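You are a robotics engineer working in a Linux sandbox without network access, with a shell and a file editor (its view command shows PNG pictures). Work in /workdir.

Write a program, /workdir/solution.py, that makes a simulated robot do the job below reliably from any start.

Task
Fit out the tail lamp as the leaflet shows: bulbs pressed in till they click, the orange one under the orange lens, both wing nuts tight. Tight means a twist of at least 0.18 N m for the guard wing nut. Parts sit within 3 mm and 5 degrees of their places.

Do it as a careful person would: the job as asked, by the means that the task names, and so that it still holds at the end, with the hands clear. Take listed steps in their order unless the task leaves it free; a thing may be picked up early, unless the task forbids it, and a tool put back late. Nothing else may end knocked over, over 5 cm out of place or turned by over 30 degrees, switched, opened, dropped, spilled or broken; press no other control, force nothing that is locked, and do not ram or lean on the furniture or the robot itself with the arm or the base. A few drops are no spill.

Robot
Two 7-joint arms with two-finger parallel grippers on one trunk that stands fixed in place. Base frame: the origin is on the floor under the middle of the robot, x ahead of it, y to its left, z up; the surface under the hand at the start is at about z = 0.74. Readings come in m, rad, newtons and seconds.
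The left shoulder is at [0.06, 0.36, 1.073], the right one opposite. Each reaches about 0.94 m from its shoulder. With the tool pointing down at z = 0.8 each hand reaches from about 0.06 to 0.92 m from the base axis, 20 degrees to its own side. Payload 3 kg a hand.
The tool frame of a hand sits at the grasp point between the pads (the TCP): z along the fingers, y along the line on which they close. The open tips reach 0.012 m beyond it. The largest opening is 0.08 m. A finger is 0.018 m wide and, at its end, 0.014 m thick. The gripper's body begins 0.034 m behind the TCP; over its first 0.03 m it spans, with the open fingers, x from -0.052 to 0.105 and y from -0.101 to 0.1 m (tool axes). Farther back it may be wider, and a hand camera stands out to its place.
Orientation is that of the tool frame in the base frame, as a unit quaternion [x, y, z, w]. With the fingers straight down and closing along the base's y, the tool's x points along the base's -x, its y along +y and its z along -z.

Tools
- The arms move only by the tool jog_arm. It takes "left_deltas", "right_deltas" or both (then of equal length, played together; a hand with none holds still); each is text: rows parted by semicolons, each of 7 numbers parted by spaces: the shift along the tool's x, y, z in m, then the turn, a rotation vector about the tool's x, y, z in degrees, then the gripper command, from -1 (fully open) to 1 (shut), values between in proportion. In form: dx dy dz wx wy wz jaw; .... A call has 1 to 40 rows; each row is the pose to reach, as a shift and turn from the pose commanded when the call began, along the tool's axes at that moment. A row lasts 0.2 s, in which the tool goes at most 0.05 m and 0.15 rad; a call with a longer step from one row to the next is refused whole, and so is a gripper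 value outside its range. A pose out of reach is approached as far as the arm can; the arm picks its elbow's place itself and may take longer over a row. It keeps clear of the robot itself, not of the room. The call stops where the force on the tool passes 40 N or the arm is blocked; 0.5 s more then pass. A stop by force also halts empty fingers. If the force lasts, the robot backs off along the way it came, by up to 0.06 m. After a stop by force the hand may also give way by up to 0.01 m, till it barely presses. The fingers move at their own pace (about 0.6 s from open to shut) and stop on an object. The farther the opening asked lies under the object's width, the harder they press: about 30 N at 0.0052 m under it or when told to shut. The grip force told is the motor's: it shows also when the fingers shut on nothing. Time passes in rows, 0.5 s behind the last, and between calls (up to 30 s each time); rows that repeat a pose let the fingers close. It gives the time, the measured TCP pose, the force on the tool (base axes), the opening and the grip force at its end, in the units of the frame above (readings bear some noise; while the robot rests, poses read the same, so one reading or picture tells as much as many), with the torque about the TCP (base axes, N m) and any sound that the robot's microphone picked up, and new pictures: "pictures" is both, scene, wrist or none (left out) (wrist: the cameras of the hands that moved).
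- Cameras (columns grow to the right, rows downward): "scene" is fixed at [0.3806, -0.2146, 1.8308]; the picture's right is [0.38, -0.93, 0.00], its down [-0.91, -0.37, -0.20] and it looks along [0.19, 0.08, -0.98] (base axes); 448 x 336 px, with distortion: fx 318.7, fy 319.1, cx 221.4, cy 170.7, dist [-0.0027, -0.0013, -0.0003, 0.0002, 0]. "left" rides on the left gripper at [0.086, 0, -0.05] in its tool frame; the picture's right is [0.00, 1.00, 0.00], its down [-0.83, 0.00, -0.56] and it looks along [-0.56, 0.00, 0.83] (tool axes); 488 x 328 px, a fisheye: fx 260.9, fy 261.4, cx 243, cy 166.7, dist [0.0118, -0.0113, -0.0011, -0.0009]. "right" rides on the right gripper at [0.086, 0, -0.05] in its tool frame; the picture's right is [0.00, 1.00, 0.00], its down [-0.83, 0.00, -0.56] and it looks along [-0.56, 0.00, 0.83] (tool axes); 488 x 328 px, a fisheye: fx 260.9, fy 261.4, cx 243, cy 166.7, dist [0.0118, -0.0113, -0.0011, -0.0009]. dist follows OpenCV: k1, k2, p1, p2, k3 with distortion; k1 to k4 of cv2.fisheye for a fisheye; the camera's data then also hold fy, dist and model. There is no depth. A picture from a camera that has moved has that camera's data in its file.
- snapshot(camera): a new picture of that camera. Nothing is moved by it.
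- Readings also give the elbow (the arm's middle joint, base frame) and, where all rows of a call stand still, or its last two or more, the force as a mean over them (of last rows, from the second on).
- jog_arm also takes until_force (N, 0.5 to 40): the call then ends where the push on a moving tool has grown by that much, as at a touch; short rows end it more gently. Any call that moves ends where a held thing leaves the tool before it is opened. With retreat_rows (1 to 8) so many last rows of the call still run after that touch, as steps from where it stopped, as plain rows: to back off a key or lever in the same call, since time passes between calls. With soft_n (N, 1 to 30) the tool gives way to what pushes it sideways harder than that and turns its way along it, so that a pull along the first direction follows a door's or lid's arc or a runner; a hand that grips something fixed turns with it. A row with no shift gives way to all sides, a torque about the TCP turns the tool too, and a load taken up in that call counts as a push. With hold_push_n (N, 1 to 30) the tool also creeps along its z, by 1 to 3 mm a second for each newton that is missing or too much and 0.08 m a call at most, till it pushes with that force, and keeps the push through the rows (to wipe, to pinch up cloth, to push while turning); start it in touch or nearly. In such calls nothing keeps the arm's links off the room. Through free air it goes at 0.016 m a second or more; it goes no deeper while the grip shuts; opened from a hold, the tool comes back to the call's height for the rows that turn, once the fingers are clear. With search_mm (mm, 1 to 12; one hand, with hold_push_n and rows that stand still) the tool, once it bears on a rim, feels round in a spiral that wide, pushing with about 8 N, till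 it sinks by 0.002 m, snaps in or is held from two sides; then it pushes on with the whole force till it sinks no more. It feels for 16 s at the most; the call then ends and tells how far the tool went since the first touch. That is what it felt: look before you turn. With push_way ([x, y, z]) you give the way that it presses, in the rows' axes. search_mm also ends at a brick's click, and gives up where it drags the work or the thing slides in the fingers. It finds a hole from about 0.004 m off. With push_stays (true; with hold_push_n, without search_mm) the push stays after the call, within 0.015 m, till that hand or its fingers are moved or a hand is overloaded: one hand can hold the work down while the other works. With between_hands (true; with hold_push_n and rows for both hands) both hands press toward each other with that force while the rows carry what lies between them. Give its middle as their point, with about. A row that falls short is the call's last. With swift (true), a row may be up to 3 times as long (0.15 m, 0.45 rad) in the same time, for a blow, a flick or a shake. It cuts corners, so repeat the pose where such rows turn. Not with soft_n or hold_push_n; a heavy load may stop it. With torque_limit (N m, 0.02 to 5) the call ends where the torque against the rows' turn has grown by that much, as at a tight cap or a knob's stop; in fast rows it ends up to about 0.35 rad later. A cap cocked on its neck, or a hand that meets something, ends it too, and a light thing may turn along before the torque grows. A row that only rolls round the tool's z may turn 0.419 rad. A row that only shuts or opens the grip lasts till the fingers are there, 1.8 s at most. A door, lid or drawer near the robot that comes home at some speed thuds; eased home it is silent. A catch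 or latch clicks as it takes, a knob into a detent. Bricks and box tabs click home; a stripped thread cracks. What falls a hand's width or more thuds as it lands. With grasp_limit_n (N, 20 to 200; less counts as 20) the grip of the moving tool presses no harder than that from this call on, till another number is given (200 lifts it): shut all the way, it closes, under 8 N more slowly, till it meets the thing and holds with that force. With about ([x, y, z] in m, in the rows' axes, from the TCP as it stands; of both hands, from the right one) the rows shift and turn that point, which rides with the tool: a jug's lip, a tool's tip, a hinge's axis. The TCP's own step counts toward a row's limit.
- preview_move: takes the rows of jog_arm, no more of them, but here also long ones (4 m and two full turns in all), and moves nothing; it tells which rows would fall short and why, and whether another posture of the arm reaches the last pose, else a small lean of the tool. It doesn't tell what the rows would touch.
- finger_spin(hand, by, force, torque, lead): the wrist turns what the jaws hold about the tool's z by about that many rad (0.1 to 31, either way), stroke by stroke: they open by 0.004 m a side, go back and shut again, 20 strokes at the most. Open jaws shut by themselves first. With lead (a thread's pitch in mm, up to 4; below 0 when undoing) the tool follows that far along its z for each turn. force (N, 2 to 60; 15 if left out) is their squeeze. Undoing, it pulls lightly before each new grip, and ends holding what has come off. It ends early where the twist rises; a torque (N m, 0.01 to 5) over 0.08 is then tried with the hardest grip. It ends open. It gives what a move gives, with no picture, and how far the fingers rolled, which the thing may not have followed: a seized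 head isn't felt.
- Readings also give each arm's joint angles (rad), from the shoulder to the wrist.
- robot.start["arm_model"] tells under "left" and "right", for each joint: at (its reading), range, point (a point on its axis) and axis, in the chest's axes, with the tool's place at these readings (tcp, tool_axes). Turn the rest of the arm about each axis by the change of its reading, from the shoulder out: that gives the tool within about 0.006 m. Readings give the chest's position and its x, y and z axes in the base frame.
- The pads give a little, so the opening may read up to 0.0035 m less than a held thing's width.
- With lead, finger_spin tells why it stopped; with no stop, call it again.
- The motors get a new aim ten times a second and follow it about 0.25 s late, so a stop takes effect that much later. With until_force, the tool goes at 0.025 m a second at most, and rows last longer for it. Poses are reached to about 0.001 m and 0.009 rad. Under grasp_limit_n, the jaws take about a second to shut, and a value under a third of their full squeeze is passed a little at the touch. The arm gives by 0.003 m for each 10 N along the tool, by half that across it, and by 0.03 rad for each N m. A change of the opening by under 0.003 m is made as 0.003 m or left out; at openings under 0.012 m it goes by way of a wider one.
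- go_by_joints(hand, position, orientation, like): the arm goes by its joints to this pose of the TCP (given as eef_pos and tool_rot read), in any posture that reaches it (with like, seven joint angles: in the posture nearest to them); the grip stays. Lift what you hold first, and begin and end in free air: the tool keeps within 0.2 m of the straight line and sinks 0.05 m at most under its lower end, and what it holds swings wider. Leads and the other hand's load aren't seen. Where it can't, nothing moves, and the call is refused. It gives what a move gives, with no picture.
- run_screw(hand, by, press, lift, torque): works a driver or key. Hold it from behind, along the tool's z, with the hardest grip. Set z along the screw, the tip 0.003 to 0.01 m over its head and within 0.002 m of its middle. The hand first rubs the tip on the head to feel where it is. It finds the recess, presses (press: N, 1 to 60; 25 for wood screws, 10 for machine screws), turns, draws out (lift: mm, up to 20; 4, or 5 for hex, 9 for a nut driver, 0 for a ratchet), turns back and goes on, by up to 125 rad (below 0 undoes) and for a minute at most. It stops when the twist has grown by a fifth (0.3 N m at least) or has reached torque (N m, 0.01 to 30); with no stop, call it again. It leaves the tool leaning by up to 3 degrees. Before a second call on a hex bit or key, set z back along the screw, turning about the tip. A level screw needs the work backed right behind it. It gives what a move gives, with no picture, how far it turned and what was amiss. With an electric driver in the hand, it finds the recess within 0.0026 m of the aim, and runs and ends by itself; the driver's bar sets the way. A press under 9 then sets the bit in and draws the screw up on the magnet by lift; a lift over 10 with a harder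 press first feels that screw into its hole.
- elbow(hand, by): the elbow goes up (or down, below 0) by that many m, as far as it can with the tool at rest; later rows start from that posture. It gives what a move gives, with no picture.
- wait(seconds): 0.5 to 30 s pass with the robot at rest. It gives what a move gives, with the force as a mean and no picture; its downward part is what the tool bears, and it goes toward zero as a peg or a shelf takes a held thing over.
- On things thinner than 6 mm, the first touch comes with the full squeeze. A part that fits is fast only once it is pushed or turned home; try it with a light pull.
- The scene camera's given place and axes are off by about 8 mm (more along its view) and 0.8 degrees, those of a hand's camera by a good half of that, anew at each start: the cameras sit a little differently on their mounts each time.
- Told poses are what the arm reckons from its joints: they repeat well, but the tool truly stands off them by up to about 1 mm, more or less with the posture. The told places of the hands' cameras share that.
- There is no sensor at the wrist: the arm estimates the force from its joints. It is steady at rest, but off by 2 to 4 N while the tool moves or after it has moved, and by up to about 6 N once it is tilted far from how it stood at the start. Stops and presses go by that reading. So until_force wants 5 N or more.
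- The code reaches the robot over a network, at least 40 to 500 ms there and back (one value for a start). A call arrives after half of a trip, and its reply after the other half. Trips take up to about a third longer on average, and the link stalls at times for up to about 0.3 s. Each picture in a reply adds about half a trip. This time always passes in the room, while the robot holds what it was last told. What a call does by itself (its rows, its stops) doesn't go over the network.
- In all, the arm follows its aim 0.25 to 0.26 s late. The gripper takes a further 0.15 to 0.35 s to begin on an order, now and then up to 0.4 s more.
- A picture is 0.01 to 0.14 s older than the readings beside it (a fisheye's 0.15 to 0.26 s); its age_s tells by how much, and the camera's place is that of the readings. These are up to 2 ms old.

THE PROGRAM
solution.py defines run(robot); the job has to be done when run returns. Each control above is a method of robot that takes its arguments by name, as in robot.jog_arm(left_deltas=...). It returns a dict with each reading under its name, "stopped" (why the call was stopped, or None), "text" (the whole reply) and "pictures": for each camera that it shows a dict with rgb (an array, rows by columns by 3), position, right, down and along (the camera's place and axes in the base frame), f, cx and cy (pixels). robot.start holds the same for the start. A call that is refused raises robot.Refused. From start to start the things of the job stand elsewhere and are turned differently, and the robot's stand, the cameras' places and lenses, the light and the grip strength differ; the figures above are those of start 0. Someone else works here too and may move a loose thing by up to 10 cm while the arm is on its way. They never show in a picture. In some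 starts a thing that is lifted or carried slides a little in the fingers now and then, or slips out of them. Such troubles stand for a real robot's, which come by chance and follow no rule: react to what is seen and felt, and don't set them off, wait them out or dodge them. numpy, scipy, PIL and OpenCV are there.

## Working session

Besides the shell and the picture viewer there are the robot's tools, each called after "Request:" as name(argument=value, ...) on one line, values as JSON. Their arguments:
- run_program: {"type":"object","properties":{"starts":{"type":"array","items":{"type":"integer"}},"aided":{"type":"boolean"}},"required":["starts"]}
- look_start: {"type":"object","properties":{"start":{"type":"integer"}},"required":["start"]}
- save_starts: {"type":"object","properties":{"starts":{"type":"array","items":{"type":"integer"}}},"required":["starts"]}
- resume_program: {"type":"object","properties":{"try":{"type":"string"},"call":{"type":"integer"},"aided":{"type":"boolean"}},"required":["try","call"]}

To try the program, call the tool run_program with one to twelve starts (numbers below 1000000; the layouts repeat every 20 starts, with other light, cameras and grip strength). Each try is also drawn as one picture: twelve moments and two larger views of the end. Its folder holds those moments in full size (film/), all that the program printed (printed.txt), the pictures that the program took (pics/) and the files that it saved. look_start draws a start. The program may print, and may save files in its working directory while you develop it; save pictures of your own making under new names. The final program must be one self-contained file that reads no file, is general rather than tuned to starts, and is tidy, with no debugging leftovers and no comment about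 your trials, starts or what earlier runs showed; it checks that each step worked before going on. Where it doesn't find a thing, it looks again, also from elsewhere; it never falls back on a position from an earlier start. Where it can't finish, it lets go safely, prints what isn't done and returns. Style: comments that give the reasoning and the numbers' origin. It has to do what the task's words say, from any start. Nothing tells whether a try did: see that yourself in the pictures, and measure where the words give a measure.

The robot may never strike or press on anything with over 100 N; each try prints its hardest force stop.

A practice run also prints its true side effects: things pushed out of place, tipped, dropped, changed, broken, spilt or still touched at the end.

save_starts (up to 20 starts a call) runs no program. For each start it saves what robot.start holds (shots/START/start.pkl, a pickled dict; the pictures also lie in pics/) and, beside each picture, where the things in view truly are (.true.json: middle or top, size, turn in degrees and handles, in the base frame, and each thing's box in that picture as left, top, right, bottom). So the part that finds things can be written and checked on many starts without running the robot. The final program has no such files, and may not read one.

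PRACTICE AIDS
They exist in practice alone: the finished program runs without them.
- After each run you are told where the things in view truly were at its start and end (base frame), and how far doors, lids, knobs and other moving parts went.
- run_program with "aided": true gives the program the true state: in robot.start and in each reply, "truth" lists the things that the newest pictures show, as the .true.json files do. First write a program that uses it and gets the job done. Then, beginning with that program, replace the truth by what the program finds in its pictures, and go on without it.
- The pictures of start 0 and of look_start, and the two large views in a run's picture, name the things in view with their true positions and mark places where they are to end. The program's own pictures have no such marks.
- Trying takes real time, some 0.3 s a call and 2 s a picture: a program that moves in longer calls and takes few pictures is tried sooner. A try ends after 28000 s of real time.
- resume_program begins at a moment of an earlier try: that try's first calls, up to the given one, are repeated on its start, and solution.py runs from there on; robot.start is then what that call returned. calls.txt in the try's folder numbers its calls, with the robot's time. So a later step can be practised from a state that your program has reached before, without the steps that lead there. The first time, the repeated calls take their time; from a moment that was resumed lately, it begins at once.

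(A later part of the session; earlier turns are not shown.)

View /workdir/start0/pics/000_scene.png

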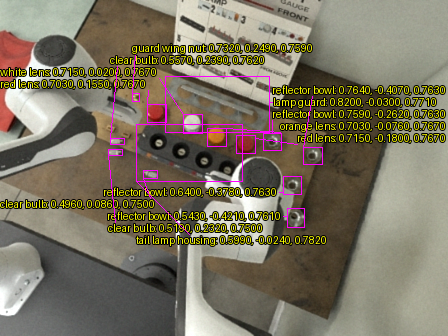

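```bash
cd /workdir && for n in 006 007 008 009 010; do echo "=== $n"; awk '/^def run/{f=1} f' runs/${n}_start0/solution.py; echo "--- printed"; head -c 2500 runs/${n}_start0/printed.txt; done
```

```text
=== 006
def run(robot):
    b=Bot(robot); L,R=b.L,b.Rt
    # outline of the left hand
    L.move([0.5,0.15,1.0],DOWN,w=0.026)
    Rv=frame([0,-0.5625,-0.8268],[0,0.8268,-0.5625])
    Rv=rx(25)@rz(90)@DOWN
    Rv=rx(45)@rz(90)@DOWN
    R.move(*view([0.5,0.15,1.02],0.30,Rv),hold=2); b.snap('right','h0')
    L.move([0.5,0.15,1.0],rz(-90)@DOWN,hold=2); R.move([0.5,-0.07,1.09],Rv,hold=2); b.snap('right','h1')
    L.move([0.5,0.15,1.0],rz(90)@DOWN,hold=2); R.move([0.5,0.03,1.075],Rv,hold=2); b.snap('right','h2')
    R.move([0.5,-0.2,1.05],DOWN)
    # fine positioning by backing off
    for p in ([0.55,-0.2,0.95],[0.6,-0.05,0.9],[0.62,0.0,0.88]):
        p=np.array(p); L.move([0.5,0.3,1.0],DOWN); R.move(p,DOWN); print('first',R.err(p,DOWN))
        for i in range(4):
            R.jog(R.rows([(p+Z*0.006,DOWN),(p+Z*0.003,DOWN),(p,DOWN)])); print('  again',R.err(p,DOWN))
    R.move([0.5,-0.2,1.05],DOWN)
    c=np.array([0.624,0.402,0.75]); a=np.array([np.cos(np.radians(178)),np.sin(np.radians(178)),0])
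    G=frame(-a,-Z); g=c-a*0.006+Z*0.006
    L.move(g+Z*0.1,G,w=0.028); L.move(g+Z*0.05,G); L.settle(g+Z*0.05,G); L.state(); b.snap('left')
    L.move(g,G,step=0.015,until_force=10); L.state(); b.snap('left')
    L.grip(0,grasp_limit_n=25)
    L.move(g+Z*0.15,G); L.state(); b.snap('left'); b.tell('bulb')
    C=np.array([0.5,0.0,1.0]); s=np.sqrt(.5)
    RL=frame([0,s,-s],[0,-s,-s]); RR=frame([0,-s,-s],[0,s,-s])
    L.move(C,RL); L.settle(C,RL); b.snap('left'); b.tell('bulb')
    q=C+RL[:,2]*0.006-RR[:,2]*0.0225
    R.move(q-RR[:,2]*0.05,RR,w=0.036); R.settle(q-RR[:,2]*0.05,RR); b.snap('right')
    R.move(q,RR,step=0.005,until_force=8); R.state(); R.settle(q,RR); b.snap('right'); b.snap('left')
    R.grip(0,grasp_limit_n=40); L.state(); b.snap('right'); b.snap('left'); b.tell('bulb')
    L.grip(0.05); R.state(); b.snap('left'); b.tell('bulb')
    L.move(C+RL[:,0]*0.03-RL[:,2]*0.03,RL); b.snap('right')
    tip=q+RR[:,2]*0.0395
    for ang in (-20,-45):
        Rv=rx(ang)@RL
        L.move(*view(tip,0.085,Rv),w=0.08,hold=2,until_force=8); b.snap('left'); L.state()
--- printed
first (array([-0.2, -0.6, -0.1]), array([-0.34,  0.11,  0.23]))
  again (array([ 0.4,  0.5, -0.3]), array([ 0.11,  0.  , -0.23]))
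  again (array([-0.2, -0.1,  0.3]), array([ 0.11,  0.  , -0.23]))
  again (array([-0.3, -0.1,  0.4]), array([0.11, 0.  , 0.34]))
  again (array([ 0.6,  0.2, -0.9]), array([-0.46, -0.23, -0.23]))
first (array([-1.4,  0.3,  0.4]), array([-0.11,  0.23, -0.23]))
  again (array([ 0.4, -0.5,  0. ]), array([ 0.11, -0.23,  0.34]))
  again (array([ 0.2,  0.4, -0.1]), array([-0.11,  0.23,  0.34]))
  again (array([0. , 0.2, 0.3]), array([ 0.11, -0.23, -0.23]))
  again (array([-0.3, -0.4, -0.2]), array([-0.11,  0.23, -0.23]))
first (array([-0.1, -0.1,  0.5]), array([-0.11,  0.23,  0.23]))
  again (array([ 0. ,  0.2, -0.7]), array([ 0.23, -0.34, -0.23]))
  again (array([0.1, 0.3, 0.1]), array([0.  , 0.11, 0.34]))
  again (array([0. , 0.1, 0.3]), array([ 0.  ,  0.11, -0.23]))
  again (array([-0.1, -0.4,  0. ]), array([ 0.11, -0.23,  0.11]))
   settle 4 [ 0.1 -0.3 -0.3] [ 0.22 -0.35  0.05]
 left [0.6301, 0.4015, 0.8057] F [1.4, 0.8, -1.0] T [-0.07, 0.03, -0.04] w 0.0288 0.0 j7 -3.236
 left [0.6291, 0.4015, 0.7558] F [1.2, 0.8, 1.6] T [0.12, -0.02, -0.09] w 0.0288 0.1 j7 -3.266
left grip 0.0192 23.4 [1.2, 0.7, 1.5]
 left [0.6301, 0.4019, 0.9062] F [0.9, 2.3, -0.8] T [-0.36, 0.2, 0.02] w 0.0192 23.4 j7 -3.236
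   TRUE orange bulb [0.625, 0.402, 0.9] 88.0 90
   TRUE clear bulb [0.496, 0.086, 0.75] -85.0 90
   TRUE clear bulb [0.557, 0.239, 0.762] -154.0 90
   TRUE clear bulb [0.519, 0.232, 0.75] 114.0 90
   settle 4 [-0.1  0.2  0. ] [-0.15  0.01 -0.18]
   TRUE orange bulb [0.5, -0.008, 0.999] -155.0 45
   TRUE clear bulb [0.496, 0.086, 0.75] -85.0 90
   TRUE clear bulb [0.557, 0.239, 0.762] -154.0 90
   TRUE clear bulb [0.519, 0.232, 0.75] 114.0 90
   settle 4 [ 0.1 -0.1 -0. ] [ 0.08  0.06 -0.15]
 right [0.4993, -0.02, 1.0117] F [-0.8, -0.3, 0.1] T [0.06, -0.26, -0.01] w 0.0364 0.0 j7 -1.93
   settle 4 [0.2 0.8 0.2] [-0.18 -0.04 -0.11]
right grip 0.0188 29.9 [-2.0, 0.1, -0.2]
 left [0.4999, 0.0005, 1.0001] F [0.0, 1.7, -1.0] T [0.05, 0.02, 0.01] w 0.0192 23.6 j7 -1.937
   TRUE orange bulb [0.5, -0.008, 0.999] -155.0 45
   TRUE clear bulb [0.496, 0.086, 0.75] -85.0 90
   TRUE clear bulb [0.557, 0.239, 0.762] -154.0 90
   TRUE clear bulb [0.519, 0.232, 0.75] 114.0 90
left grip 0.0504 0.1 [-0.2, 1.1, -0.9]
 right [0.5001, -0.0196, 1.0117] F [-1.8, 1.4, -0.6] T [0.02, -0.26, -0.08] w 0.0188 29.9 j7 -1.927
   TRUE orange bulb [0.5, -0.007, 0.999] -155.=== 007
def run(robot):
    b=Bot(robot); L,R=b.L,b.Rt; R.jaw=1
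    L.move([0.5,0.3,1.05],DOWN)
    S=np.array([0.6033,-0.0296+0.126,0.7736]); G=rz(-33)@DOWN
    R.move(S+Z*0.1,G)
    for dx,dy,dyaw in ((0.003,0,0),(0.0012,0,0),(-0.0012,0,0),(0,0.0012,0),(0,0,6),(0,0,0)):
        p=S+[dx,dy,0.040]; Gy=rz(dyaw)@G
        R.move(p+Z*0.004,Gy,step=0.02); R.settle(p+Z*0.004,Gy); R.state('above')
        R.move(p-Z*0.005,Gy,step=0.001,until_force=6); R.state(f'touch {dx} {dy} {dyaw}'); print(R.err(p,Gy))
        b.snap('right'); b.tell('orange bulb')
        if R.p[2]<p[2]-0.003: break
    R.jog('0 0 0 0 0 0 1;'*9+'0 0 0 0 0 0 1',hold_push_n=15,search_mm=3); print(b.last['text'])
    b.snap('right'); b.tell('orange bulb')
    R.jog('0 0 0 0 0 0 1;'*9+'0 0 0 0 0 0 1',hold_push_n=28); print(b.last['text'])
    b.snap('right'); b.tell('orange bulb'); print([k for k in b.last])
    R.grip(0.026); R.move(R.p+Z*0.06); b.snap('right'); b.tell('orange bulb')
--- printed
   settle 4 [0.4 0.  0. ] [ 0.    0.   -0.35]
above right [0.6067, 0.0964, 0.8176] F [0.2, 0.0, 0.8] T [0.03, 0.01, 0.04] w 0.0188 29.5 j7 1.026
right stopped: stopped in row 10 (right hand): the force on the tool changed by as much as was asked; the commanded pose now lies on the row's line, as far along as the tool got
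touch 0.003 0 0 right [0.6067, 0.0965, 0.8141] F [0.2, 0.0, 1.5] T [0.03, -0.07, 0.06] w 0.0188 30.2 j7 1.018
(array([0.4, 0.1, 0.5]), array([0.03, 0.11, 0.12]))
   TRUE orange bulb [0.606, 0.097, 0.797] 91.0 0
   settle 4 [ 0.3 -0.4  0. ] [0.03 0.11 0.12]
above right [0.6048, 0.096, 0.8176] F [-1.5, 0.7, -0.4] T [-0.06, -0.07, 0.03] w 0.0188 30.1 j7 1.019
right stopped: stopped in row 10 (right hand): the force on the tool changed by as much as was asked; the commanded pose now lies on the row's line, as far along as the tool got
touch 0.0012 0 0 right [0.6038, 0.0966, 0.8119] F [-0.9, -0.6, 0.0] T [0.08, -0.09, 0.02] w 0.0188 30.0 j7 1.021
(array([-0.7,  0.2, -1.7]), array([ 0.08, -0.14,  0.01]))
   TRUE orange bulb [0.603, 0.097, 0.795] 91.0 0
   settle 2 [-0.1  0.   0.2] [ 0.08 -0.14  0.01]
above right [0.602, 0.0964, 0.8178] F [-1.0, -1.2, -0.3] T [0.09, -0.18, -0.07] w 0.0188 29.7 j7 1.023
touch -0.0012 0 0 right [0.6025, 0.0962, 0.8085] F [1.2, -0.1, 0.5] T [-0.01, -0.24, 0.02] w 0.0188 30.4 j7 1.023
(array([ 0.4, -0.2, -5.1]), array([-0.08,  0.14,  0.01]))
   TRUE orange bulb [0.602, 0.096, 0.791] 91.0 1
right stopped: stopped in row 10 (right hand): it sank and bears again, or is held from two sides; the commanded pose is now the measured one
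time: 150.0
left_eef_pos: [0.5001, 0.2997, 1.0503]
left_tool_rot: [0.003, 1.0, 0.0, -0.001]
left_contact_force: [-0.5, 1.0, -1.0]
left_mean force: [-0.68, 0.99, -0.98]
left_wrist_torque: [0.12, 0.09, -0.17]
left_gripper_width: 0.08
left_finger_force: 0.2
left_joint angles: [-0.305, -0.312, 0.422, 2.435, 0.152, 1.0, 0.012]
left_elbow: [0.046, 0.3201, 1.3971]
right_eef_pos: [0.6034, 0.0957, 0.8052]
right_tool_rot: [0.288, 0.957, 0.011, 0.001]
right_contact_force: [-1.3, 0.7, 2.3]
right_mean force: [-0.49, -0.57, 8.29]
right_wrist_torque: [-0.12, -0.18, 0.07]
right_gripper_width: 0.0188
right_finger_force: 29.9
right_joint angles: [1.051, 0.892, -0.436, 1.515, 0.48, 0.822, 1.016]
right_elbow: [0.2359, -0.1231, 1.2131]
right joints allow a turn about the tool's z of: [1.222, -5.236]
the right tool went since the first touch: [0.0004, -0.0011, 0.0]
chest position: [-0.0, -0.0001, 1.0731]
chest axe=== 008
def run(robot):
    b=Bot(robot); L,R=b.L,b.Rt
    H=np.array([0.6033,-0.0296,0.790]); W=[H+[0,y,0] for y in (0.126,0.042,-0.042,-0.126)]
    def pick(A,p,G,w,lim):
        p=np.array(p); A.move([*A.p[:2],max(A.p[2],0.88)]); A.move([*p[:2],0.88],G,w=w); A.move(p+Z*0.03,G); A.move(p,G,step=0.01,until_force=10); A.grip(0,grasp_limit_n=lim); A.move([*p[:2],0.88],G)
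    def place(A,p,G,w):
        p=np.array(p); A.move([*p[:2],0.88],G); A.move(p+Z*0.016,G); A.settle(p+Z*0.016,G); b.snap(A.h); A.move(p,G,step=0.003,until_force=6); A.state('placed'); A.grip(w); A.move([*p[:2],0.88],G); b.snap(A.h)
    G=rz(90)@DOWN
    for k,c in ((0,[0.64,-0.378]),(1,[0.759,-0.262]),(2,[0.764,-0.407])):
        pick(R,[*c,0.778],G,0.075,25); place(R,W[k]+Z*0.0135,G,0.068); b.tell('bowl')
    pick(R,[0.703,-0.076,0.778],DOWN,0.075,25); place(R,W[0]+Z*0.020,G,0.066); b.tell('orange lens')
    pick(R,[0.715,-0.18,0.778],DOWN,0.075,25); place(R,W[1]+Z*0.020,G,0.066); b.tell('red lens')
    pick(R,[0.715,0.02,0.778],DOWN,0.075,25); place(R,W[3]+Z*0.020,G,0.066); b.tell('white lens')
    R.move([0.5,-0.3,1.0],DOWN)
    pick(L,[0.703,0.155,0.778],DOWN,0.075,25); place(L,W[2]+Z*0.020,rz(-90)@DOWN,0.066); b.tell('red lens')
    L.move([0.5,0.3,1.0],DOWN)
    for y in (0.18,-0.24):
        A=L if y>0 else R
        A.move(*view([0.603,y,0.8],0.16,DOWN),hold=2); b.snap(A.h); A.move([0.5,0.3*A.side,1.0],DOWN)
    R.move([0.7,-0.03,0.9],G,w=0.04)
    for t in (0,10,20,30):
        print(t,robot.preview_move(right_deltas=R.rows([(np.array([0.82,-0.03,0.79]),ry(-t)@G)]))['text'])
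        print(t,robot.preview_move(right_deltas=R.rows([(np.array([0.87,-0.03,0.79]),ry(-t)@G)]))['text'])
    b.snap('scene')
--- printed
right grip 0.0572 23.6 [-1.1, 0.2, 1.0]
   settle 4 [-0.1  0.  -0.1] [ 0.    0.   -0.16]
placed right [0.6034, 0.0964, 0.8044] F [-1.5, 0.0, -0.4] T [0.03, -0.21, 0.1] w 0.0572 24.1 j7 -0.935
right grip 0.068 0.0 [-1.0, 0.1, 1.9]
   TRUE reflector bowl [0.603, 0.096, 0.773] 157.0 0
   TRUE reflector bowl [0.543, -0.421, 0.761] -38.0 24
   TRUE reflector bowl [0.759, -0.262, 0.763] 90.0 0
   TRUE reflector bowl [0.764, -0.407, 0.763] 115.0 0
right grip 0.0572 23.4 [-1.9, -0.4, 1.0]
   settle 1 [-0.1 -0.  -0.2] [-0.08  0.08  0.16]
right stopped: stopped in row 6 (right hand): the force on the tool changed by as much as was asked; the commanded pose now lies on the row's line, as far along as the tool got
placed right [0.6035, 0.0131, 0.8043] F [-0.5, 0.3, 2.7] T [-0.08, -0.04, 0.07] w 0.0572 23.9 j7 -1.042
right grip 0.068 0.1 [0.0, 0.7, 1.5]
   TRUE reflector bowl [0.603, 0.096, 0.773] 157.0 0
   TRUE reflector bowl [0.543, -0.421, 0.761] -38.0 24
   TRUE reflector bowl [0.603, 0.012, 0.773] 90.0 0
   TRUE reflector bowl [0.764, -0.407, 0.763] 115.0 0
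right grip 0.0572 24.0 [-0.6, 0.3, -1.5]
   settle 1 [-0.1 -0.1  0.2] [-0.16 -0.16  0.16]
right stopped: stopped in row 6 (right hand): the force on the tool changed by as much as was asked; the commanded pose now lies on the row's line, as far along as the tool got
placed right [0.6035, -0.0708, 0.8045] F [-1.4, 0.7, 1.9] T [-0.12, -0.1, -0.01] w 0.0572 23.8 j7 -1.162
right grip 0.068 0.0 [-0.6, 1.1, 0.3]
   TRUE reflector bowl [0.603, 0.096, 0.773] 157.0 0
   TRUE reflector bowl [0.543, -0.421, 0.761] -38.0 24
   TRUE reflector bowl [0.603, 0.012, 0.773] 90.0 0
   TRUE reflector bowl [0.603, -0.072, 0.773] 114.0 0
right grip 0.0556 24.3 [-0.1, -0.4, -0.6]
   settle 4 [ 0.2 -0.1 -0. ] [-0.24 -0.08 -0.16]
right stopped: stopped in row 6 (right hand): the force on the tool changed by as much as was asked; the commanded pose now lies on the row's line, as far along as the tool got
placed right [0.6032, 0.0963, 0.8124] F [-2.2, -0.8, 0.3] T [0.1, -0.16, 0.16] w 0.0556 23.9 j7 -0.923
right grip 0.0656 0.1 [-2.4, -0.3, 0.2]
   TRUE orange lens [0.603, 0.097, 0.801] 83.0 0
right grip 0.0564 24.3 [-1.3, -0.5, 0.8]
   settle 4 [-0.1 -0.4  0.3] [ 0.41 -0.24  0.16]
right stopped: stopped in row 6 (right hand): the force on the tool changed by as much as was asked; the commanded pose now lies on the row's line, as far along as the tool got
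placed right [0.6036, 0.0123, 0.815] F [-1.5, 1.5, 0.2] T [-0.13, -0.2, -0.01] w 0=== 009
def run(robot):
    b=Bot(robot); L,R=b.L,b.Rt
    H=np.array([0.6033,-0.0296,0.790])
    G=ry(-28)@rz(90)@DOWN; g=np.array([0.82,-0.0296,0.787])-G[:,2]*0.004
    R.move(g-G[:,2]*0.07,G,w=0.03); b.snap('right'); R.move(g-G[:,2]*0.02,G); R.move(g,G,step=0.01,until_force=10); b.snap('right')
    R.grip(0,grasp_limit_n=60); b.snap('right'); b.tell('lamp guard')
    R.move(g+[-0.03,0,0.09],G,step=0.02); R.state(); b.snap('right'); b.tell('lamp guard')
    p=g+[H[0]-0.82,0,0.04]
    R.move(p+Z*0.05,G); R.move(p+Z*0.03,G); R.settle(p+Z*0.03,G); b.snap('right'); b.tell('lamp guard')
    L.move(*view([0.6,0.14,0.81],0.17,DOWN),hold=2); b.snap('left')
    R.move(p-Z*0.002,G,step=0.003,until_force=8); R.state(); print(R.err(p,G)); b.snap('left'); b.tell('lamp guard')
    R.grip(0.03); R.move(R.p-G[:,2]*0.06); b.snap('left'); b.tell('lamp guard')
    R.move([0.5,-0.3,1.0],DOWN)
    # nut A
    c=np.array([0.686,0.269,0.759]); u=np.array([0.92,0.39,0]); G=frame(-u,-Z); g=c+u*0.0025; g[2]=0.752+0.013
    L.move(g+Z*0.12,G,w=0.042); L.move(g+Z*0.04,G); L.settle(g+Z*0.04,G); b.snap('left'); L.move(g,G,step=0.008,until_force=8); L.state(); b.snap('left')
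    L.grip(0,grasp_limit_n=20); L.move(g+Z*0.1,G); b.snap('left'); b.tell('nut')
    S=np.array([0.45,0.27,0.740]); L.move(S+Z*0.1,DOWN); L.move(S+Z*0.025,DOWN); L.move(S+Z*0.013,DOWN,step=0.003,until_force=6); L.state(); L.grip(0.04); b.snap('left'); b.tell('nut')
    k=S+Z*0.007    # contact point
    T1=ry(48)@DOWN; off=np.array([0.0055,0,0.006])
    L.move(S+Z*0.02,DOWN); L.move(k-T1@off+Z*0.004,T1); L.move(k-T1@off,T1,step=0.002,until_force=6); L.state(); b.snap('left'); b.tell('nut')
    L.grip(0); L.move(L.p+Z*0.03); b.snap('left'); b.tell('nut')
    T2=ry(-32)@DOWN; k2=S+Z*0.013
    L.move(k2-T2@off+Z*0.02,T2); b.snap('left'); b.tell('nut')
    L.move(k2-T2@off,T2,step=0.002,until_force=6); L.state(); b.snap('left'); b.tell('nut')
    L.grip(0.045); b.snap('left'); b.tell('nut')
    L.move(L.p+Z*0.04); L.move(S+Z*0.06,DOWN,hold=2); b.snap('left'); b.tell('nut')
    L.move(S+Z*0.06,rz(-90)@DOWN,hold=2); b.snap('left')
--- printed
right grip 0.0164 30.1 [-3.2, -0.4, -0.2]
   TRUE lamp guard [0.821, -0.03, 0.771] -90.0 0
 right [0.7884, -0.0306, 0.8796] F [-1.6, -0.1, -4.0] T [0.11, -0.2, 0.03] w 0.0164 30.5 j7 -0.984
   TRUE lamp guard [0.792, -0.031, 0.86] -89.0 1
   settle 4 [-0.3  0.3 -0. ] [ 0.06 -0.25  0.1 ]
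   TRUE lamp guard [0.604, -0.03, 0.84] -90.0 0
right stopped: stopped in row 6 (right hand): the force on the tool changed by as much as was asked; the commanded pose now lies on the row's line, as far along as the tool got
 right [0.6009, -0.0288, 0.8497] F [-0.2, 1.5, -3.3] T [0.15, -0.09, -0.05] w 0.0164 29.8 j7 -0.613
(array([-0.5,  0.8, 19.2]), array([ 0.22, -0.25,  0.14]))
   TRUE lamp guard [0.604, -0.03, 0.83] -90.0 0
right grip 0.0304 0.0 [-1.0, 0.9, -0.3]
   TRUE lamp guard [0.603, -0.029, 0.826] -90.0 2
   settle 3 [ 0.1 -0.2 -0.1] [ 0.    0.   -0.02]
 left [0.6883, 0.27, 0.7647] F [-0.5, 0.6, 0.5] T [0.03, 0.03, 0.13] w 0.042 0.2 j7 0.866
left grip 0.03 17.8 [-0.3, 0.6, 0.5]
   TRUE guard wing nut [0.685, 0.269, 0.859] 113.0 90
   TRUE guard wing nut [0.732, 0.249, 0.759] 8.0 90
 left [0.4507, 0.27, 0.7531] F [0.6, 1.0, 0.4] T [-0.09, 0.24, 0.03] w 0.03 17.2 j7 0.84
left grip 0.04 0.0 [0.7, 0.7, 0.7]
   TRUE guard wing nut [0.448, 0.27, 0.747] 90.0 90
   TRUE guard wing nut [0.732, 0.249, 0.759] 8.0 90
left stopped: stopped in row 7 (left hand): the force on the tool passed its limit at 40 N (the readings are from after the stop); the commanded pose is now the measured one
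left stopped: stopped in row 3 (left hand): the force on the tool changed by as much as was asked; the commanded pose now lies on the row's line, as far along as the tool got
 left [0.4593, 0.2693, 0.7549] F [-0.6, 0.8, 0.9] T [-0.13, -0.03, -0.02] w 0.04 0.1 j7 0.4
   TRUE guard wing nut [0.448, 0.27, 0.747] 90.0 90
   TRUE guard wing nut [0.732, 0.249, 0.759] 8.0 90
left stopped: stopped in row 1 (left hand): the held thing left the tool; the commanded pose is now the measured one
left grip 0.0 0.0 [-0.3, 1.1, 2.1]
   TRUE guard wing nut [0.437, 0.266, 0.747] 47.0 90
   TRUE guard wing nut [0.732, 0.249, 0.759] 8.0 90
   TRUE guard wing nut [0.437, 0.266, 0.747] 47.0 90
   TRUE guard wing nut [0.732, 0.249, 0.759] 8.0 90
 left [0.4502, 0.2704, 0.7606] F [-0.9, 1.5, 0.3] T [0.11, 0.0, 0.05] w 0.0 0.1 j7 1.813
   TRUE guard wing nut [0.437, 0.266, 0.747] 47.0 90
   TRUE guard wing nut [0.732, 0.249, 0.759] 8.0 90
left grip 0.0448 0.0 [-0.8, 1.6, 0.3]
   TRUE guard wing nut [0.437, 0.266, 0.74=== 010
def run(robot):
    b=Bot(robot); L,R=b.L,b.Rt
    H=np.array([0.6033,-0.0296,0.790])
    R.jaw=jaw(0); L.jaw=-1
    def look():
        b.snap('left'); b.tell('lamp guard'); b.tell('lens')
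    G=ry(-28)@rz(90)@DOWN; g=np.array([0.82,-0.0296,0.787])-G[:,2]*0.004
    p=g+[H[0]-0.82,0,0.04]
    R.state(); L.state(); look()
    for dz in (0.026,0.023,0.021,0.019,0.017):
        R.move(p+Z*dz,G,step=0.002,hold=3); R.state(dz); print(R.err(p,G),R.get('mean force')); 
    look()
    r=R.jog(';'.join([f'0 0 0 0 0 0 {R.jaw}']*3),hold_push_n=8,search_mm=3,push_way=list(R.R.T@(-Z))); print(r['text'][-600:]); print(R.err(p,G)); look()
    r=R.jog(';'.join([f'0 0 0 0 0 0 {R.jaw}']*3),hold_push_n=8,search_mm=3,push_way=list(R.R.T@(-Z))); print(r['text'][-600:]); print(R.err(p,G)); look()
    R.grip(0.03); R.move(R.p-G[:,2]*0.06); look()
    R.move([0.5,-0.3,1.0],DOWN); b.snap('scene'); b.tell('')
--- printed
 right [0.6016, -0.0292, 0.8607] F [-1.1, 1.6, -3.9] T [0.05, -0.08, -0.13] w 0.0164 30.3 j7 -0.621
 left [0.5905, 0.1406, 0.9004] F [-1.2, 1.8, -1.2] T [-0.02, -0.12, 0.07] w 0.08 0.1 j7 0.665
   TRUE lamp guard [0.604, -0.03, 0.841] -90.0 0
   TRUE orange lens [0.603, 0.097, 0.801] 83.0 0
   TRUE red lens [0.603, -0.071, 0.801] 78.0 0
   TRUE red lens [0.605, 0.015, 0.805] 36.0 28
   TRUE white lens [0.603, -0.155, 0.801] 0.0 0
0.026 right [0.6009, -0.0297, 0.8563] F [-0.7, 1.2, -3.4] T [0.12, -0.13, -0.08] w 0.0164 30.0 j7 -0.618
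(array([-0.5, -0.1, 25.8]), array([-0.  ,  0.08, -0.33])) [-0.7, 1.25, -3.53]
0.023 right [0.6019, -0.0302, 0.8534] F [-1.0, 1.8, -3.9] T [0.0, -0.09, -0.08] w 0.0164 30.0 j7 -0.625
(array([ 0.5, -0.6, 22.9]), array([-0.12,  0.08,  0.14])) [-1.19, 1.55, -3.67]
0.021 right [0.6017, -0.029, 0.852] F [-1.4, 1.5, -3.3] T [0.0, -0.15, -0.11] w 0.0164 30.1 j7 -0.625
(array([ 0.3,  0.6, 21.5]), array([-0.14,  0.1 ,  0.22])) [-1.38, 1.52, -3.21]
0.019 right [0.6012, -0.0294, 0.8504] F [-0.9, 3.3, -0.4] T [0.13, -0.03, -0.1] w 0.0164 30.0 j7 -0.609
(array([-0.2,  0.2, 19.9]), array([ 0.29, -0.25, -0.18])) [-1.27, 2.94, -0.98]
0.017 right [0.6014, -0.0294, 0.8501] F [-0.3, 4.0, 5.0] T [0.07, 0.01, -0.03] w 0.0164 30.2 j7 -0.614
(array([-0. ,  0.2, 19.6]), array([ 0.04,  0.01, -0.16])) [-0.19, 3.9, 4.98]
   TRUE lamp guard [0.604, -0.03, 0.83] -90.0 0
   TRUE orange lens [0.603, 0.097, 0.801] 83.0 0
   TRUE red lens [0.603, -0.072, 0.801] 78.0 0
   TRUE red lens [0.604, 0.014, 0.804] 41.0 21
   TRUE white lens [0.603, -0.155, 0.801] 0.0 0
right stopped: stopped in row 3 (right hand): it sank and bears again, or is held from two sides; the commanded pose is now the measured one
n force: [-3.23, 0.89, 4.24]
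right_wrist_torque: [0.28, -0.04, 0.05]
right_gripper_width: 0.0164
right_finger_force: 29.9
right_joint angles: [1.1, 0.595, -0.559, 2.166, -0.302, 0.042, -0.572]
right_elbow: [0.2059, -0.1699, 1.295]
right joints allow a turn about the tool's z of: [3.84, -3.665]
the right tool went since the first touch: [-0.0013, 0.0, -0.0059]
chest position: [0.0001, -0.0001, 1.0731]
chest axes: [[1.0, 0.0, -0.0001], [0.0, 1.0, 0.0], [0.0001, 0.0, 1.0]]
stopped in row 3 (right hand): it sank and bears again, or is held from two sides; the commanded pose is now the measured one
(array([-1.4,  0.4, 13.7]), array([ 0.59, -1.41, -0.69]))
   TRUE lamp guard [0.603, -0.03, 0.824] -90.0 2
   TRUE orange lens [0.603, 0.097, 0.801] 83.0 0
   TRUE red lens [0
```

```bash
cd /workdir && for n in 012 013 014 015 016; do echo "=== $n"; awk '/^def run/{f=1} f' runs/${n}_start0/solution.py; echo "--- printed"; head -c 1800 runs/${n}_start0/printed.txt; done
```

```text
=== 012
def run(robot):
    b=Bot(robot); L,R=b.L,b.Rt
    H=np.array([0.6033,-0.0296,0.790])
    R.jaw=jaw(0); L.jaw=-1
    def look():
        b.snap('left'); b.tell('lamp guard'); print('   lenses',[(t['centre'],t['tilt']) for t in b.truth if 'lens' in t['name']])
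    G=ry(-28)@rz(90)@DOWN; V=rz(90)@DOWN
    S=np.array([H[0]+0.115,H[1]-0.05,0.787]); g=S-G[:,2]*0.004
    R.move(g+Z*0.05,G); R.move(g+Z*0.008,G); R.move(g-Z*0.002,G,step=0.003,until_force=8); R.grip(0.034); R.move(R.p-G[:,2]*0.04); look()
    g=S+Z*0.004
    R.move(g+Z*0.04,V); R.settle(g+Z*0.04,V); R.move(g,V,step=0.01,until_force=10); R.grip(0,grasp_limit_n=60); R.move(g+Z*0.08,V,step=0.02); look()
    p=np.array([H[0],H[1],g[2]+0.04])
    R.move(p+Z*0.04,V)
    for dx,dy,dyaw in ((0,0,0),(1,0,0),(0,1,0),(0,0,0.4),(-1.5,-1,0),(1,-1,-0.5)):
        print('==== offset',dx,dy,dyaw)
        q=p+[dx/1000,dy/1000,0]; Vq=rz(dyaw)@V
        R.move(q+Z*0.036,Vq,step=0.005);R.move(q+Z*0.024,Vq,step=0.005); R.settle(q+Z*0.024,Vq); look()
        R.move(q-Z*0.003,Vq,step=0.002,until_force=8); print(R.err(p,V),R.get('contact_force'))
        for k in range(3):
            if R.p[2]-p[2]<0.004: break
            r=R.jog(';'.join([f'0 0 0 0 0 0 {R.jaw}']*3),hold_push_n=6,search_mm=3); print(b.last['time'],R.err(p,V),R.get('contact_force'),R.get('wrist_torque'))
        look()
        R.move([*R.p[:2],p[2]+0.03],V,step=0.003)
--- printed
right stopped: stopped in row 2 (right hand): the force on the tool passed its limit at 87 N (the readings are from after the stop); the commanded pose is now the measured one
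right stopped: stopped in row 3 (right hand): the force on the tool passed its limit at 73 N (the readings are from after the stop); the commanded pose is now the measured one
right grip 0.0344 0.1 [-2.4, 0.3, 0.7]
   TRUE lamp guard [0.721, -0.078, 0.771] -90.0 0
   lenses [([0.603, 0.097, 0.801], 0), ([0.603, -0.071, 0.801], 0), ([0.604, 0.012, 0.801], 0), ([0.603, -0.155, 0.801], 0)]
   settle 2 [ 0.1  0.1 -0. ] [0. 0. 0.]
right grip 0.0136 30.2 [-1.0, -0.4, 2.6]
   TRUE lamp guard [0.718, -0.078, 0.851] -90.0 0
   lenses [([0.603, 0.097, 0.801], 0), ([0.603, -0.071, 0.801], 0), ([0.604, 0.012, 0.801], 0), ([0.603, -0.155, 0.801], 0)]
==== offset 0 0 0
   settle 4 [-0.4  0.4  0.1] [0. 0. 0.]
   TRUE lamp guard [0.603, -0.028, 0.835] -90.0 0
   lenses [([0.603, 0.097, 0.801], 0), ([0.603, -0.071, 0.801], 0), ([0.604, 0.012, 0.801], 0), ([0.603, -0.155, 0.801], 0)]
right stopped: stopped in row 5 (right hand): the force on the tool changed by as much as was asked; the commanded pose now lies on the row's line, as far along as the tool got
(array([ 0.6, -0.7, 19.9]), array([0., 0., 0.])) [-1.3, 0.2, -3.1]
right stopped: stopped in row 3 (right hand): it sank and bears again, or is held from two sides; the commanded pose is now the measured one
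389.1 (array([ 0.3, -0.4, 12. ]), array([-1.78, -0.16,  0.  ])) [-0.9, 1.0, -3.8] [0.06, -0.08, 0.16]
right stopped: stopped in row 3 (right hand): it sank and bears again, or is held from two sides; the commanded pose is now the measured one
397.6 (array([ 0. , -0.6,  2.7]), array([ 2.59, -0.49,  0.08])) [-0.1, -0.4, -2.2] [-0.14, -0.03, 0.12]
   TRUE lamp === 013
def run(robot):
    b=Bot(robot); L,R=b.L,b.Rt
    H=np.array([0.6033,-0.0296,0.790])
    R.jaw=jaw(0); L.jaw=-1
    def nut(p):
        b.snap('left'); t=min([t for t in b.truth if 'nut' in t['name']],key=lambda t:np.linalg.norm(np.array(t['centre'])-p)); print('   NUT',t['centre'],t['yaw'],t['tilt']); return t
    R.grip(0.03); R.move(R.p+Z*0.05); R.move([0.5,-0.3,1.0],DOWN); b.snap('left'); b.tell('lamp guard')
    L.move(L.p+Z*0.03)
    for c,hd,S,t1,t2 in (([0.686,0.269,0.759],23,[0.44,0.28,0.740],12,52),([0.732,0.249,0.759],-82,[0.44,0.20,0.740],0,52)):
        c=np.array(c); S=np.array(S); u=rz(hd)[:,0]; a=np.radians(t1)
        G=frame(u*np.cos(a)-Z*np.sin(a),-Z*np.cos(a)-u*np.sin(a))
        k=c+u*0.003                 # wing tips
        xo=-0.003
        zo=(0.012*np.cos(a)+0.009*np.sin(a)+0.001-0.007-xo*np.sin(a))/np.cos(a)
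        off=np.array([xo,0,zo]); g=k-G@off; print('off',off,g)
        L.move(g+Z*0.14,G,w=0.042); L.move(g+Z*0.03,G); L.settle(g+Z*0.03,G); L.move(g,G,step=0.005,until_force=8); L.state()
        L.grip(0,grasp_limit_n=20); L.move(g+Z*0.12,G); nut(L.p)
        a=np.radians(t2); v=np.array([1.,0,0]); T=frame(v*np.cos(a)+Z*np.sin(a),v*np.sin(a)-Z*np.cos(a))
        tot=np.radians(t1+t2); low=0.0125*np.sin(tot)+0.007*np.cos(tot)
        p=S+Z*low-T@off; print('place',p,'block',(p+T@[-0.052,0,-0.045])[2],'pad',(p+T@[-0.009,0,0.012])[2])
        L.move(p+Z*0.12,T); print(L.err(p+Z*0.12,T),L.get('joint angles')); L.move(p+Z*0.015,T); L.settle(p+Z*0.015,T); L.move(p+Z*0.001,T,step=0.002,until_force=6); L.state(); nut(L.p)
        L.grip(0.04); nut(L.p); L.move(L.p-T[:,2]*0.03+Z*0.01); nut(L.p); L.move(L.p+Z*0.1)
    L.move([0.45,0.24,0.85],DOWN); b.snap('left'); b.tell('nut')
--- printed
right grip 0.0296 0.1 [-0.6, -0.4, -0.6]
   TRUE lamp guard [0.603, -0.029, 0.814] -90.0 0
off [-0.003       0.          0.00841664] [0.69307349 0.27200252 0.76660898]
   settle 4 [-0.1 -0.6  0.1] [-0.39  0.11  0.02]
 left [0.6923, 0.2727, 0.7667] F [0.8, 0.9, 0.5] T [0.0, 0.14, 0.02] w 0.0416 0.0 j7 -2.26
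left grip 0.0168 15.9 [0.3, 7.0, 7.8]
left stopped: stopped in row 3 (left hand): the held thing left the tool; the commanded pose is now the measured one
   NUT [0.682, 0.247, 0.758] 50.0 120
place [0.43521459 0.28       0.76184935] block 0.7485775610957517 pad 0.7473693194072782
(array([ 0.9, -0.4, -0. ]), array([-0.26,  0.05,  0.  ])) [-0.74, -0.208, 1.059, 2.826, -2.855, 0.454, 0.082]
   settle 4 [-0.   0.4 -0.3] [0.   0.05 0.  ]
 left [0.4356, 0.2799, 0.7635] F [-1.8, 2.1, -0.5] T [0.01, -0.11, -0.13] w 0.0 0.1 j7 -0.269
   NUT [0.682, 0.247, 0.758] 50.0 120
left grip 0.04 0.0 [-2.1, 2.2, -0.6]
   NUT [0.682, 0.247, 0.758] 50.0 120
   NUT [0.682, 0.247, 0.758] 50.0 120
off [-0.003  0.     0.006] [0.73283504 0.24305839 0.765     ]
   settle 4 [-0.  -0.5 -0.4] [0.3  0.35 0.44]
 left [0.7329, 0.2433, 0.7653] F [0.5, 1.2, -0.2] T [-0.08, 0.09, 0.27] w 0.0432 0.0 j7 1.897
left grip 0.03 17.5 [0.4, 1.2, -0.2]
   NUT [0.732, 0.25, 0.878] 7.0 90
place [0.43711892 0.2        0.76021777] block 0.7469459730622429 pad 0.7457377313737694
(array([-0. , -0.3, -0.2]), array([ 0.26, -0.1 ,  0.25])) [0.41, -0.047, 0.052, 2.78, -2.417, 0.567, -0.342]
   settle 4 [0.1 0.  0.3] [-0.2   0.05  0.16]
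 left [0.4372, 0.1995, 0.7608] F [-1.5, 2.2, -0.8] T [0.16, -0.09, -0.05] w 0.03 17.6 j7 -0.094
   NUT [0.438, 0.2, 0.752] 105.0 38
left grip 0.04 0.1 [-1.6, 2.3, -0.6]
   NUT [0.432, 0.2, 0.749] 109.0 0
   NUT [0.432, 0.2, 0.749] 109.0 0
   TRUE guard wing nut [0.682, 0.247, 0.758] 50.0 12=== 014
def run(robot):
    b=Bot(robot); L,R=b.L,b.Rt
    H=np.array([0.6033,-0.0296,0.790])
    R.jaw=-1; L.jaw=jaw(0.04)
    def nut(p):
        b.snap('left'); t=min([t for t in b.truth if 'nut' in t['name']],key=lambda t:np.linalg.norm(np.array(t['centre'])-p)); print('   NUT',t['centre'],t['yaw'],t['tilt']); return t
    G=rz(109-180)@DOWN; g=np.array([0.432,0.2,0.7625])
    L.move(g+Z*0.05,G,w=0.016); L.move(g+Z*0.022,G); L.settle(g+Z*0.022,G); nut(g); L.move(g,G,step=0.004,until_force=8); L.state(); nut(g)
    L.grip(0,grasp_limit_n=30); nut(g); L.move(g+Z*0.12,G); nut(L.p)
    s=np.array([H[0],H[1]+0.177,0.812+0.0225]); G=rz(90)@DOWN
    L.move(s+Z*0.05,G); L.move(s+Z*0.006,G); L.settle(s+Z*0.006,G); nut(L.p)
    R.move(*view(s-Z*0.02+[0,-0.0,0],0.22,rz(70)@DOWN@ry(20)),hold=2) if False else None
    L.move(s-Z*0.006,G,step=0.002,until_force=6); L.state(); print(L.err(s,G)); nut(L.p)
    r=L.jog(';'.join([f'0 0 0 0 0 0 {L.jaw}']*3),hold_push_n=6,search_mm=2.5); print(r['text'][-400:]); print(L.err(s,G)); nut(L.p)
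    for k in range(3):
        r=L.jog(';'.join(f'0 0 0 0 0 {15*(i+1)} {L.jaw}' for i in range(6)),hold_push_n=5,torque_limit=0.15); L.state(); print(L.err(s,G)); nut(L.p)
    L.grip(0.01); nut(L.p); L.move(L.p+Z*0.03); nut(L.p)
--- printed
   settle 3 [ 0.2  0.1 -0.1] [ 0.25 -0.04 -0.04]
   NUT [0.432, 0.2, 0.749] 109.0 0
 left [0.4316, 0.1999, 0.7622] F [0.4, 1.0, 0.7] T [0.06, 0.2, 0.05] w 0.016 0.1 j7 -0.737
   NUT [0.432, 0.2, 0.749] 109.0 0
left grip 0.0028 30.4 [0.5, 0.9, 0.6]
   NUT [0.431, 0.2, 0.749] 109.0 1
   NUT [0.432, 0.2, 0.87] 109.0 1
   settle 4 [ 0.  -0.4 -0.3] [-0.24  0.08  0.08]
   NUT [0.603, 0.147, 0.827] -90.0 1
 left [0.6032, 0.1466, 0.8287] F [2.3, -1.5, -0.7] T [0.04, 0.02, 0.2] w 0.0028 29.9 j7 1.908
(array([-0.1, -0.8, -5.8]), array([0.  , 0.16, 0.  ]))
   NUT [0.603, 0.147, 0.816] -90.0 0
left stopped: stopped in row 3 (left hand): it sank and bears again, or is held from two sides; the commanded pose is now the measured one
1, 1.3992]
left joints allow a turn about the tool's z of: [6.283, -0.698]
the left tool went since the first touch: [0.0, 0.0, 0.0]
chest position: [0.0001, -0.0001, 1.0731]
chest axes: [[1.0, 0.0, 0.0], [0.0, 1.0, 0.0], [0.0, 0.0, 1.0]]
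stops so far: 2, the hardest at 87 N
stopped in row 3 (left hand): it sank and bears again, or is held from two sides; the commanded pose is now the measured one
(array([-0.6, -1.1, -8.5]), array([0.08, 0.24, 0.08]))
   NUT [0.603, 0.147, 0.813] -90.0 0
 left [0.6025, 0.1465, 0.8257] F [-1.8, 0.7, 4.1] T [0.07, -0.04, 0.2] w 0.0028 30.1 j7 0.51
(array([-0.8, -0.9, -8.8]), array([  0.09,   0.45, -89.88]))
   NUT [0.603, 0.147, 0.813] -180.0 0
 left [0.6029, 0.1467, 0.8255] F [0.0, -0.3, 3.5] T [0.25, 0.21, 0.11] w 0.0028 29.4 j7 -0.894
(array([-0.4, -0.7, -9. ]), array([  -0.51,    0.51, -179.84]))
   NUT [0.603, 0.147, 0.813] 90.0 0
left stopped: stopped in row 2 (left hand): the torque grew by the amount asked; the commanded pose is now the measured one
 left [0.6029, 0.1467, 0.8255] F [1.2, -0.3, 0.8] T [0.05, 0.26, 0.0=== 015
def run(robot):
    import time
    b=Bot(robot); L,R=b.L,b.Rt
    H=np.array([0.6033,-0.0296,0.790])
    R.jaw=-1; L.jaw=jaw(0.01)
    def nut(p):
        b.snap('left'); t=min([t for t in b.truth if 'nut' in t['name']],key=lambda t:np.linalg.norm(np.array(t['centre'])-p)); print('   NUT',t['centre'],t['yaw'],t['tilt']); return t
    s=np.array([0.6031,0.1471,0.8265]); phi=81.
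    def G(a): return rz(a)@DOWN
    L.move(s+Z*0.013,G(phi-180)); L.move(s+Z*0.013,G(phi-90)); L.move(s+Z*0.013,G(phi),w=0.009)
    def log(t): print(t,round(b.last['time'],1),L.get('eef_pos'),round(L.split(L.p,L.R)[1],1),'F',L.get('contact_force'),'Tz',L.get('wrist_torque')[2],'w',L.get('gripper_width'),L.get('finger_force'),b.last.get('heard'))
    for k in range(18):
        z=s-Z*min(0.0005*k,0.007)
        L.move(z,G(phi),step=0.004,until_force=10); log(('in',k))
        tight=False
        for a in (100,198):
            L.move(z-Z*0.0005*a/180,G(phi-a),astep=0.16,torque_limit=0.3); log(a)
            if b.last['stopped'] or L.get('finger_force')>5: tight=True; break
        if tight: nut(L.p); break
        L.move(z,G(phi-180),astep=0.14)
        L.jog(L.rows([(z+Z*0.007,G(phi-180)),(z+Z*0.012,G(phi-180))]+[(z+Z*0.012,G(phi-180+22*i)) for i in range(1,9)]+[(z+Z*0.012,G(phi))]))
        if k%3==0: nut(L.p)
    y=L.split(L.p,L.R)[1]; p=L.p
    for i in range(16):
        L.move(p,G(y-3*(i+1)),hold=2); log(i)
        if i%2: nut(L.p)
--- printed
('in', 0) 626.8 [0.6032, 0.1471, 0.8264] 80.8 F [1.0, 2.2, 0.7] Tz 0.15 w 0.0096 0.0 None
100 630.3 [0.6032, 0.1474, 0.8266] -18.8 F [0.6, 0.7, 0.6] Tz -0.03 w 0.0084 0.1 None
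left stopped: stopped in row 6 (left hand): the torque grew by the amount asked; the commanded pose is now the measured one
198 632.8 [0.603, 0.1467, 0.8261] -66.5 F [1.2, 0.4, -1.0] Tz 0.13 w 0.0088 0.2 None
   NUT [0.603, 0.147, 0.812] -51.0 0
0 634.3 [0.603, 0.1465, 0.8267] -69.8 F [1.3, 0.2, -0.6] Tz 0.09 w 0.0088 0.9 None
1 635.6 [0.6028, 0.1462, 0.8258] -72.2 F [2.1, 0.0, 0.1] Tz 0.1 w 0.0088 1.4 None
   NUT [0.603, 0.147, 0.812] -55.0 0
2 637.0 [0.6025, 0.147, 0.8256] -75.5 F [1.8, -0.4, -1.1] Tz 0.05 w 0.0088 1.0 None
3 638.2 [0.6028, 0.1464, 0.8262] -78.6 F [-0.4, 0.2, -1.4] Tz 0.04 w 0.0092 1.3 None
   NUT [0.603, 0.147, 0.812] -61.0 0
4 639.7 [0.603, 0.1465, 0.8262] -81.7 F [-0.6, 0.4, -0.3] Tz 0.03 w 0.0092 1.4 None
5 641.0 [0.6033, 0.1467, 0.8263] -84.2 F [-0.7, 0.2, -0.6] Tz 0.0 w 0.0088 1.4 None
   NUT [0.603, 0.147, 0.812] -69.0 0
6 642.5 [0.6034, 0.1476, 0.8265] -87.8 F [0.2, 0.6, -0.1] Tz -0.05 w 0.0088 0.5 None
7 643.8 [0.6028, 0.1463, 0.8262] -90.3 F [0.3, 1.0, -0.7] Tz -0.01 w 0.0088 0.2 None
   NUT [0.603, 0.147, 0.812] -74.0 0
8 645.2 [0.603, 0.1464, 0.8256] -93.4 F [0.7, 1.3, -1.3] Tz 0.08 w 0.0088 1.2 None
9 646.5 [0.6029, 0.1471, 0.8256] -96.6 F [-1.9, -0.1, -0.1] Tz -0.02 w 0.0088 1.1 None
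   NUT [0.603, 0.147, 0.812] -79.0 0
10 647.9 [0.6028, 0.1463, 0.8266] -99.3 F [-1.0, 1.9, -0.5] Tz -0.1 w 0.0088 1.0 None
11 649.1 [0.6033, 0.147, 0.8261] -102.7 F [-2.7, 2.0, 0.1] Tz -0.07 w 0.0088 1.1 None
   NUT [0.603, 0.147, 0.812] -86.0 0
12 650.6 [0.603, 0.147, 0.8262] -105.4 F [-0.9, 1.5, -0.6] Tz 0.03 w 0.0088 2.0 None
13 651.8 [0.6031, 0.1463, 0.8261] -108.6 F [-1.9, 2.3, -0=== 016
def run(robot):
    b=Bot(robot); L,R=b.L,b.Rt
    R.jaw=-1; L.jaw=jaw(0.009)
    def nut(p):
        b.snap('left'); t=min([t for t in b.truth if 'nut' in t['name']],key=lambda t:np.linalg.norm(np.array(t['centre'])-p)); print('   NUT',t['centre'],t['yaw'],t['tilt']); return t
    s=np.array([0.6031,0.1471,0.826]); phi=83.
    def G(a): return rz(a)@DOWN
    def log(t): print(t,round(b.last['time'],1),L.get('eef_pos'),round(L.split(L.p,L.R)[1],1),'F',L.get('contact_force'),'Tz',L.get('wrist_torque')[2],'w',L.get('gripper_width'),L.get('finger_force'),b.last.get('heard'))
    for k in range(18):
        z=s-Z*min(0.0005*k,0.0065)
        L.move(z,G(phi-180),astep=0.17)
        L.jog(L.rows([(z+Z*0.007,G(phi-180)),(z+Z*0.012,G(phi-180))]+[(z+Z*0.012,G(phi-180+22*i)) for i in range(1,9)]+[(z+Z*0.012,G(phi))]))
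        if k%3==0: nut(L.p)
        L.move(z,G(phi),step=0.004,until_force=10); log(('in',k))
        tight=False
        for a in (108,198) if k<9 else (48,78,108,138,168,198):
            L.move(z-Z*0.0005*a/180,G(phi-a),astep=0.14); log(a)
            if b.last['stopped'] or L.get('finger_force')>4: tight=True; break
        if tight: nut(L.p); break
    y=L.split(L.p,L.R)[1]; p=L.p
    for i in range(16):
        L.move(p,G(y-3*(i+1)),hold=2); log(i)
        if i%2: nut(L.p)
--- printed
   NUT [0.603, 0.147, 0.812] -97.0 0
('in', 0) 660.2 [0.6037, 0.1473, 0.826] 83.0 F [0.9, 2.0, 0.4] Tz 0.23 w 0.0084 0.0 None
108 663.7 [0.6029, 0.1466, 0.826] -25.4 F [0.2, -0.1, 1.4] Tz 0.03 w 0.0088 1.4 None
198 666.8 [0.603, 0.147, 0.8252] -115.0 F [1.8, 0.1, 0.9] Tz 0.19 w 0.0092 1.3 None
('in', 1) 671.9 [0.6035, 0.1474, 0.8258] 83.1 F [0.3, 0.0, -0.1] Tz 0.09 w 0.0084 0.0 None
108 675.4 [0.6023, 0.1466, 0.8256] -25.4 F [2.3, 0.8, -0.1] Tz 0.02 w 0.0088 1.2 None
198 678.4 [0.6032, 0.1475, 0.8249] -115.1 F [-1.2, -0.5, -0.4] Tz -0.05 w 0.0088 0.7 None
('in', 2) 683.6 [0.6029, 0.1468, 0.8256] 82.7 F [0.2, 1.5, 1.1] Tz 0.07 w 0.0084 0.0 None
108 687.0 [0.6032, 0.1467, 0.8249] -25.1 F [-1.7, 0.1, -1.1] Tz 0.1 w 0.0092 1.6 None
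198 690.1 [0.6031, 0.1477, 0.8239] -114.7 F [0.6, 0.4, -1.3] Tz 0.13 w 0.0092 1.5 None
   NUT [0.603, 0.147, 0.811] 83.0 0
('in', 3) 695.5 [0.6027, 0.1472, 0.8247] 82.8 F [0.8, 1.2, -0.3] Tz 0.29 w 0.0084 0.0 None
108 699.0 [0.603, 0.1467, 0.8245] -25.0 F [1.9, -1.5, -1.3] Tz 0.1 w 0.0088 1.0 None
198 702.0 [0.6029, 0.1477, 0.8238] -114.7 F [0.7, 0.0, 0.8] Tz 0.03 w 0.0088 1.4 None
('in', 4) 707.4 [0.6035, 0.1471, 0.824] 82.7 F [-0.4, -0.4, 0.6] Tz 0.16 w 0.0084 0.1 None
108 710.8 [0.6027, 0.1468, 0.8236] -24.8 F [2.1, -1.7, -0.9] Tz 0.06 w 0.0088 0.8 None
198 713.9 [0.6029, 0.1471, 0.8236] -115.2 F [2.5, 0.9, 0.2] Tz 0.12 w 0.0092 1.6 None
('in', 5) 719.0 [0.6036, 0.1471, 0.8241] 83.0 F [-0.3, 0.7, -0.3] Tz 0.03 w 0.0084 0.1 None
108 722.4 [0.6032, 0.1468, 0.8231] -25.0 F [0.7, 0.2, -0.1] Tz 0.32 w 0.0088 1.2 None
198 725.5 [0.6031, 0.1472, 0.8231] -115.2 F [0.9, 0.9, 0.0] Tz 0.12 w 0.0088 0.9 None
   NUT [0.603, 0.147, 0.809] -97.0 0
('in', 6) 730.8 [0.6034, 0.147, 0.8229] 83.0 F [1.4, 1.0, 1.4] Tz 0.09 w 0.0084 0.0 None
108 734.3 [0.6033, 0.14
```

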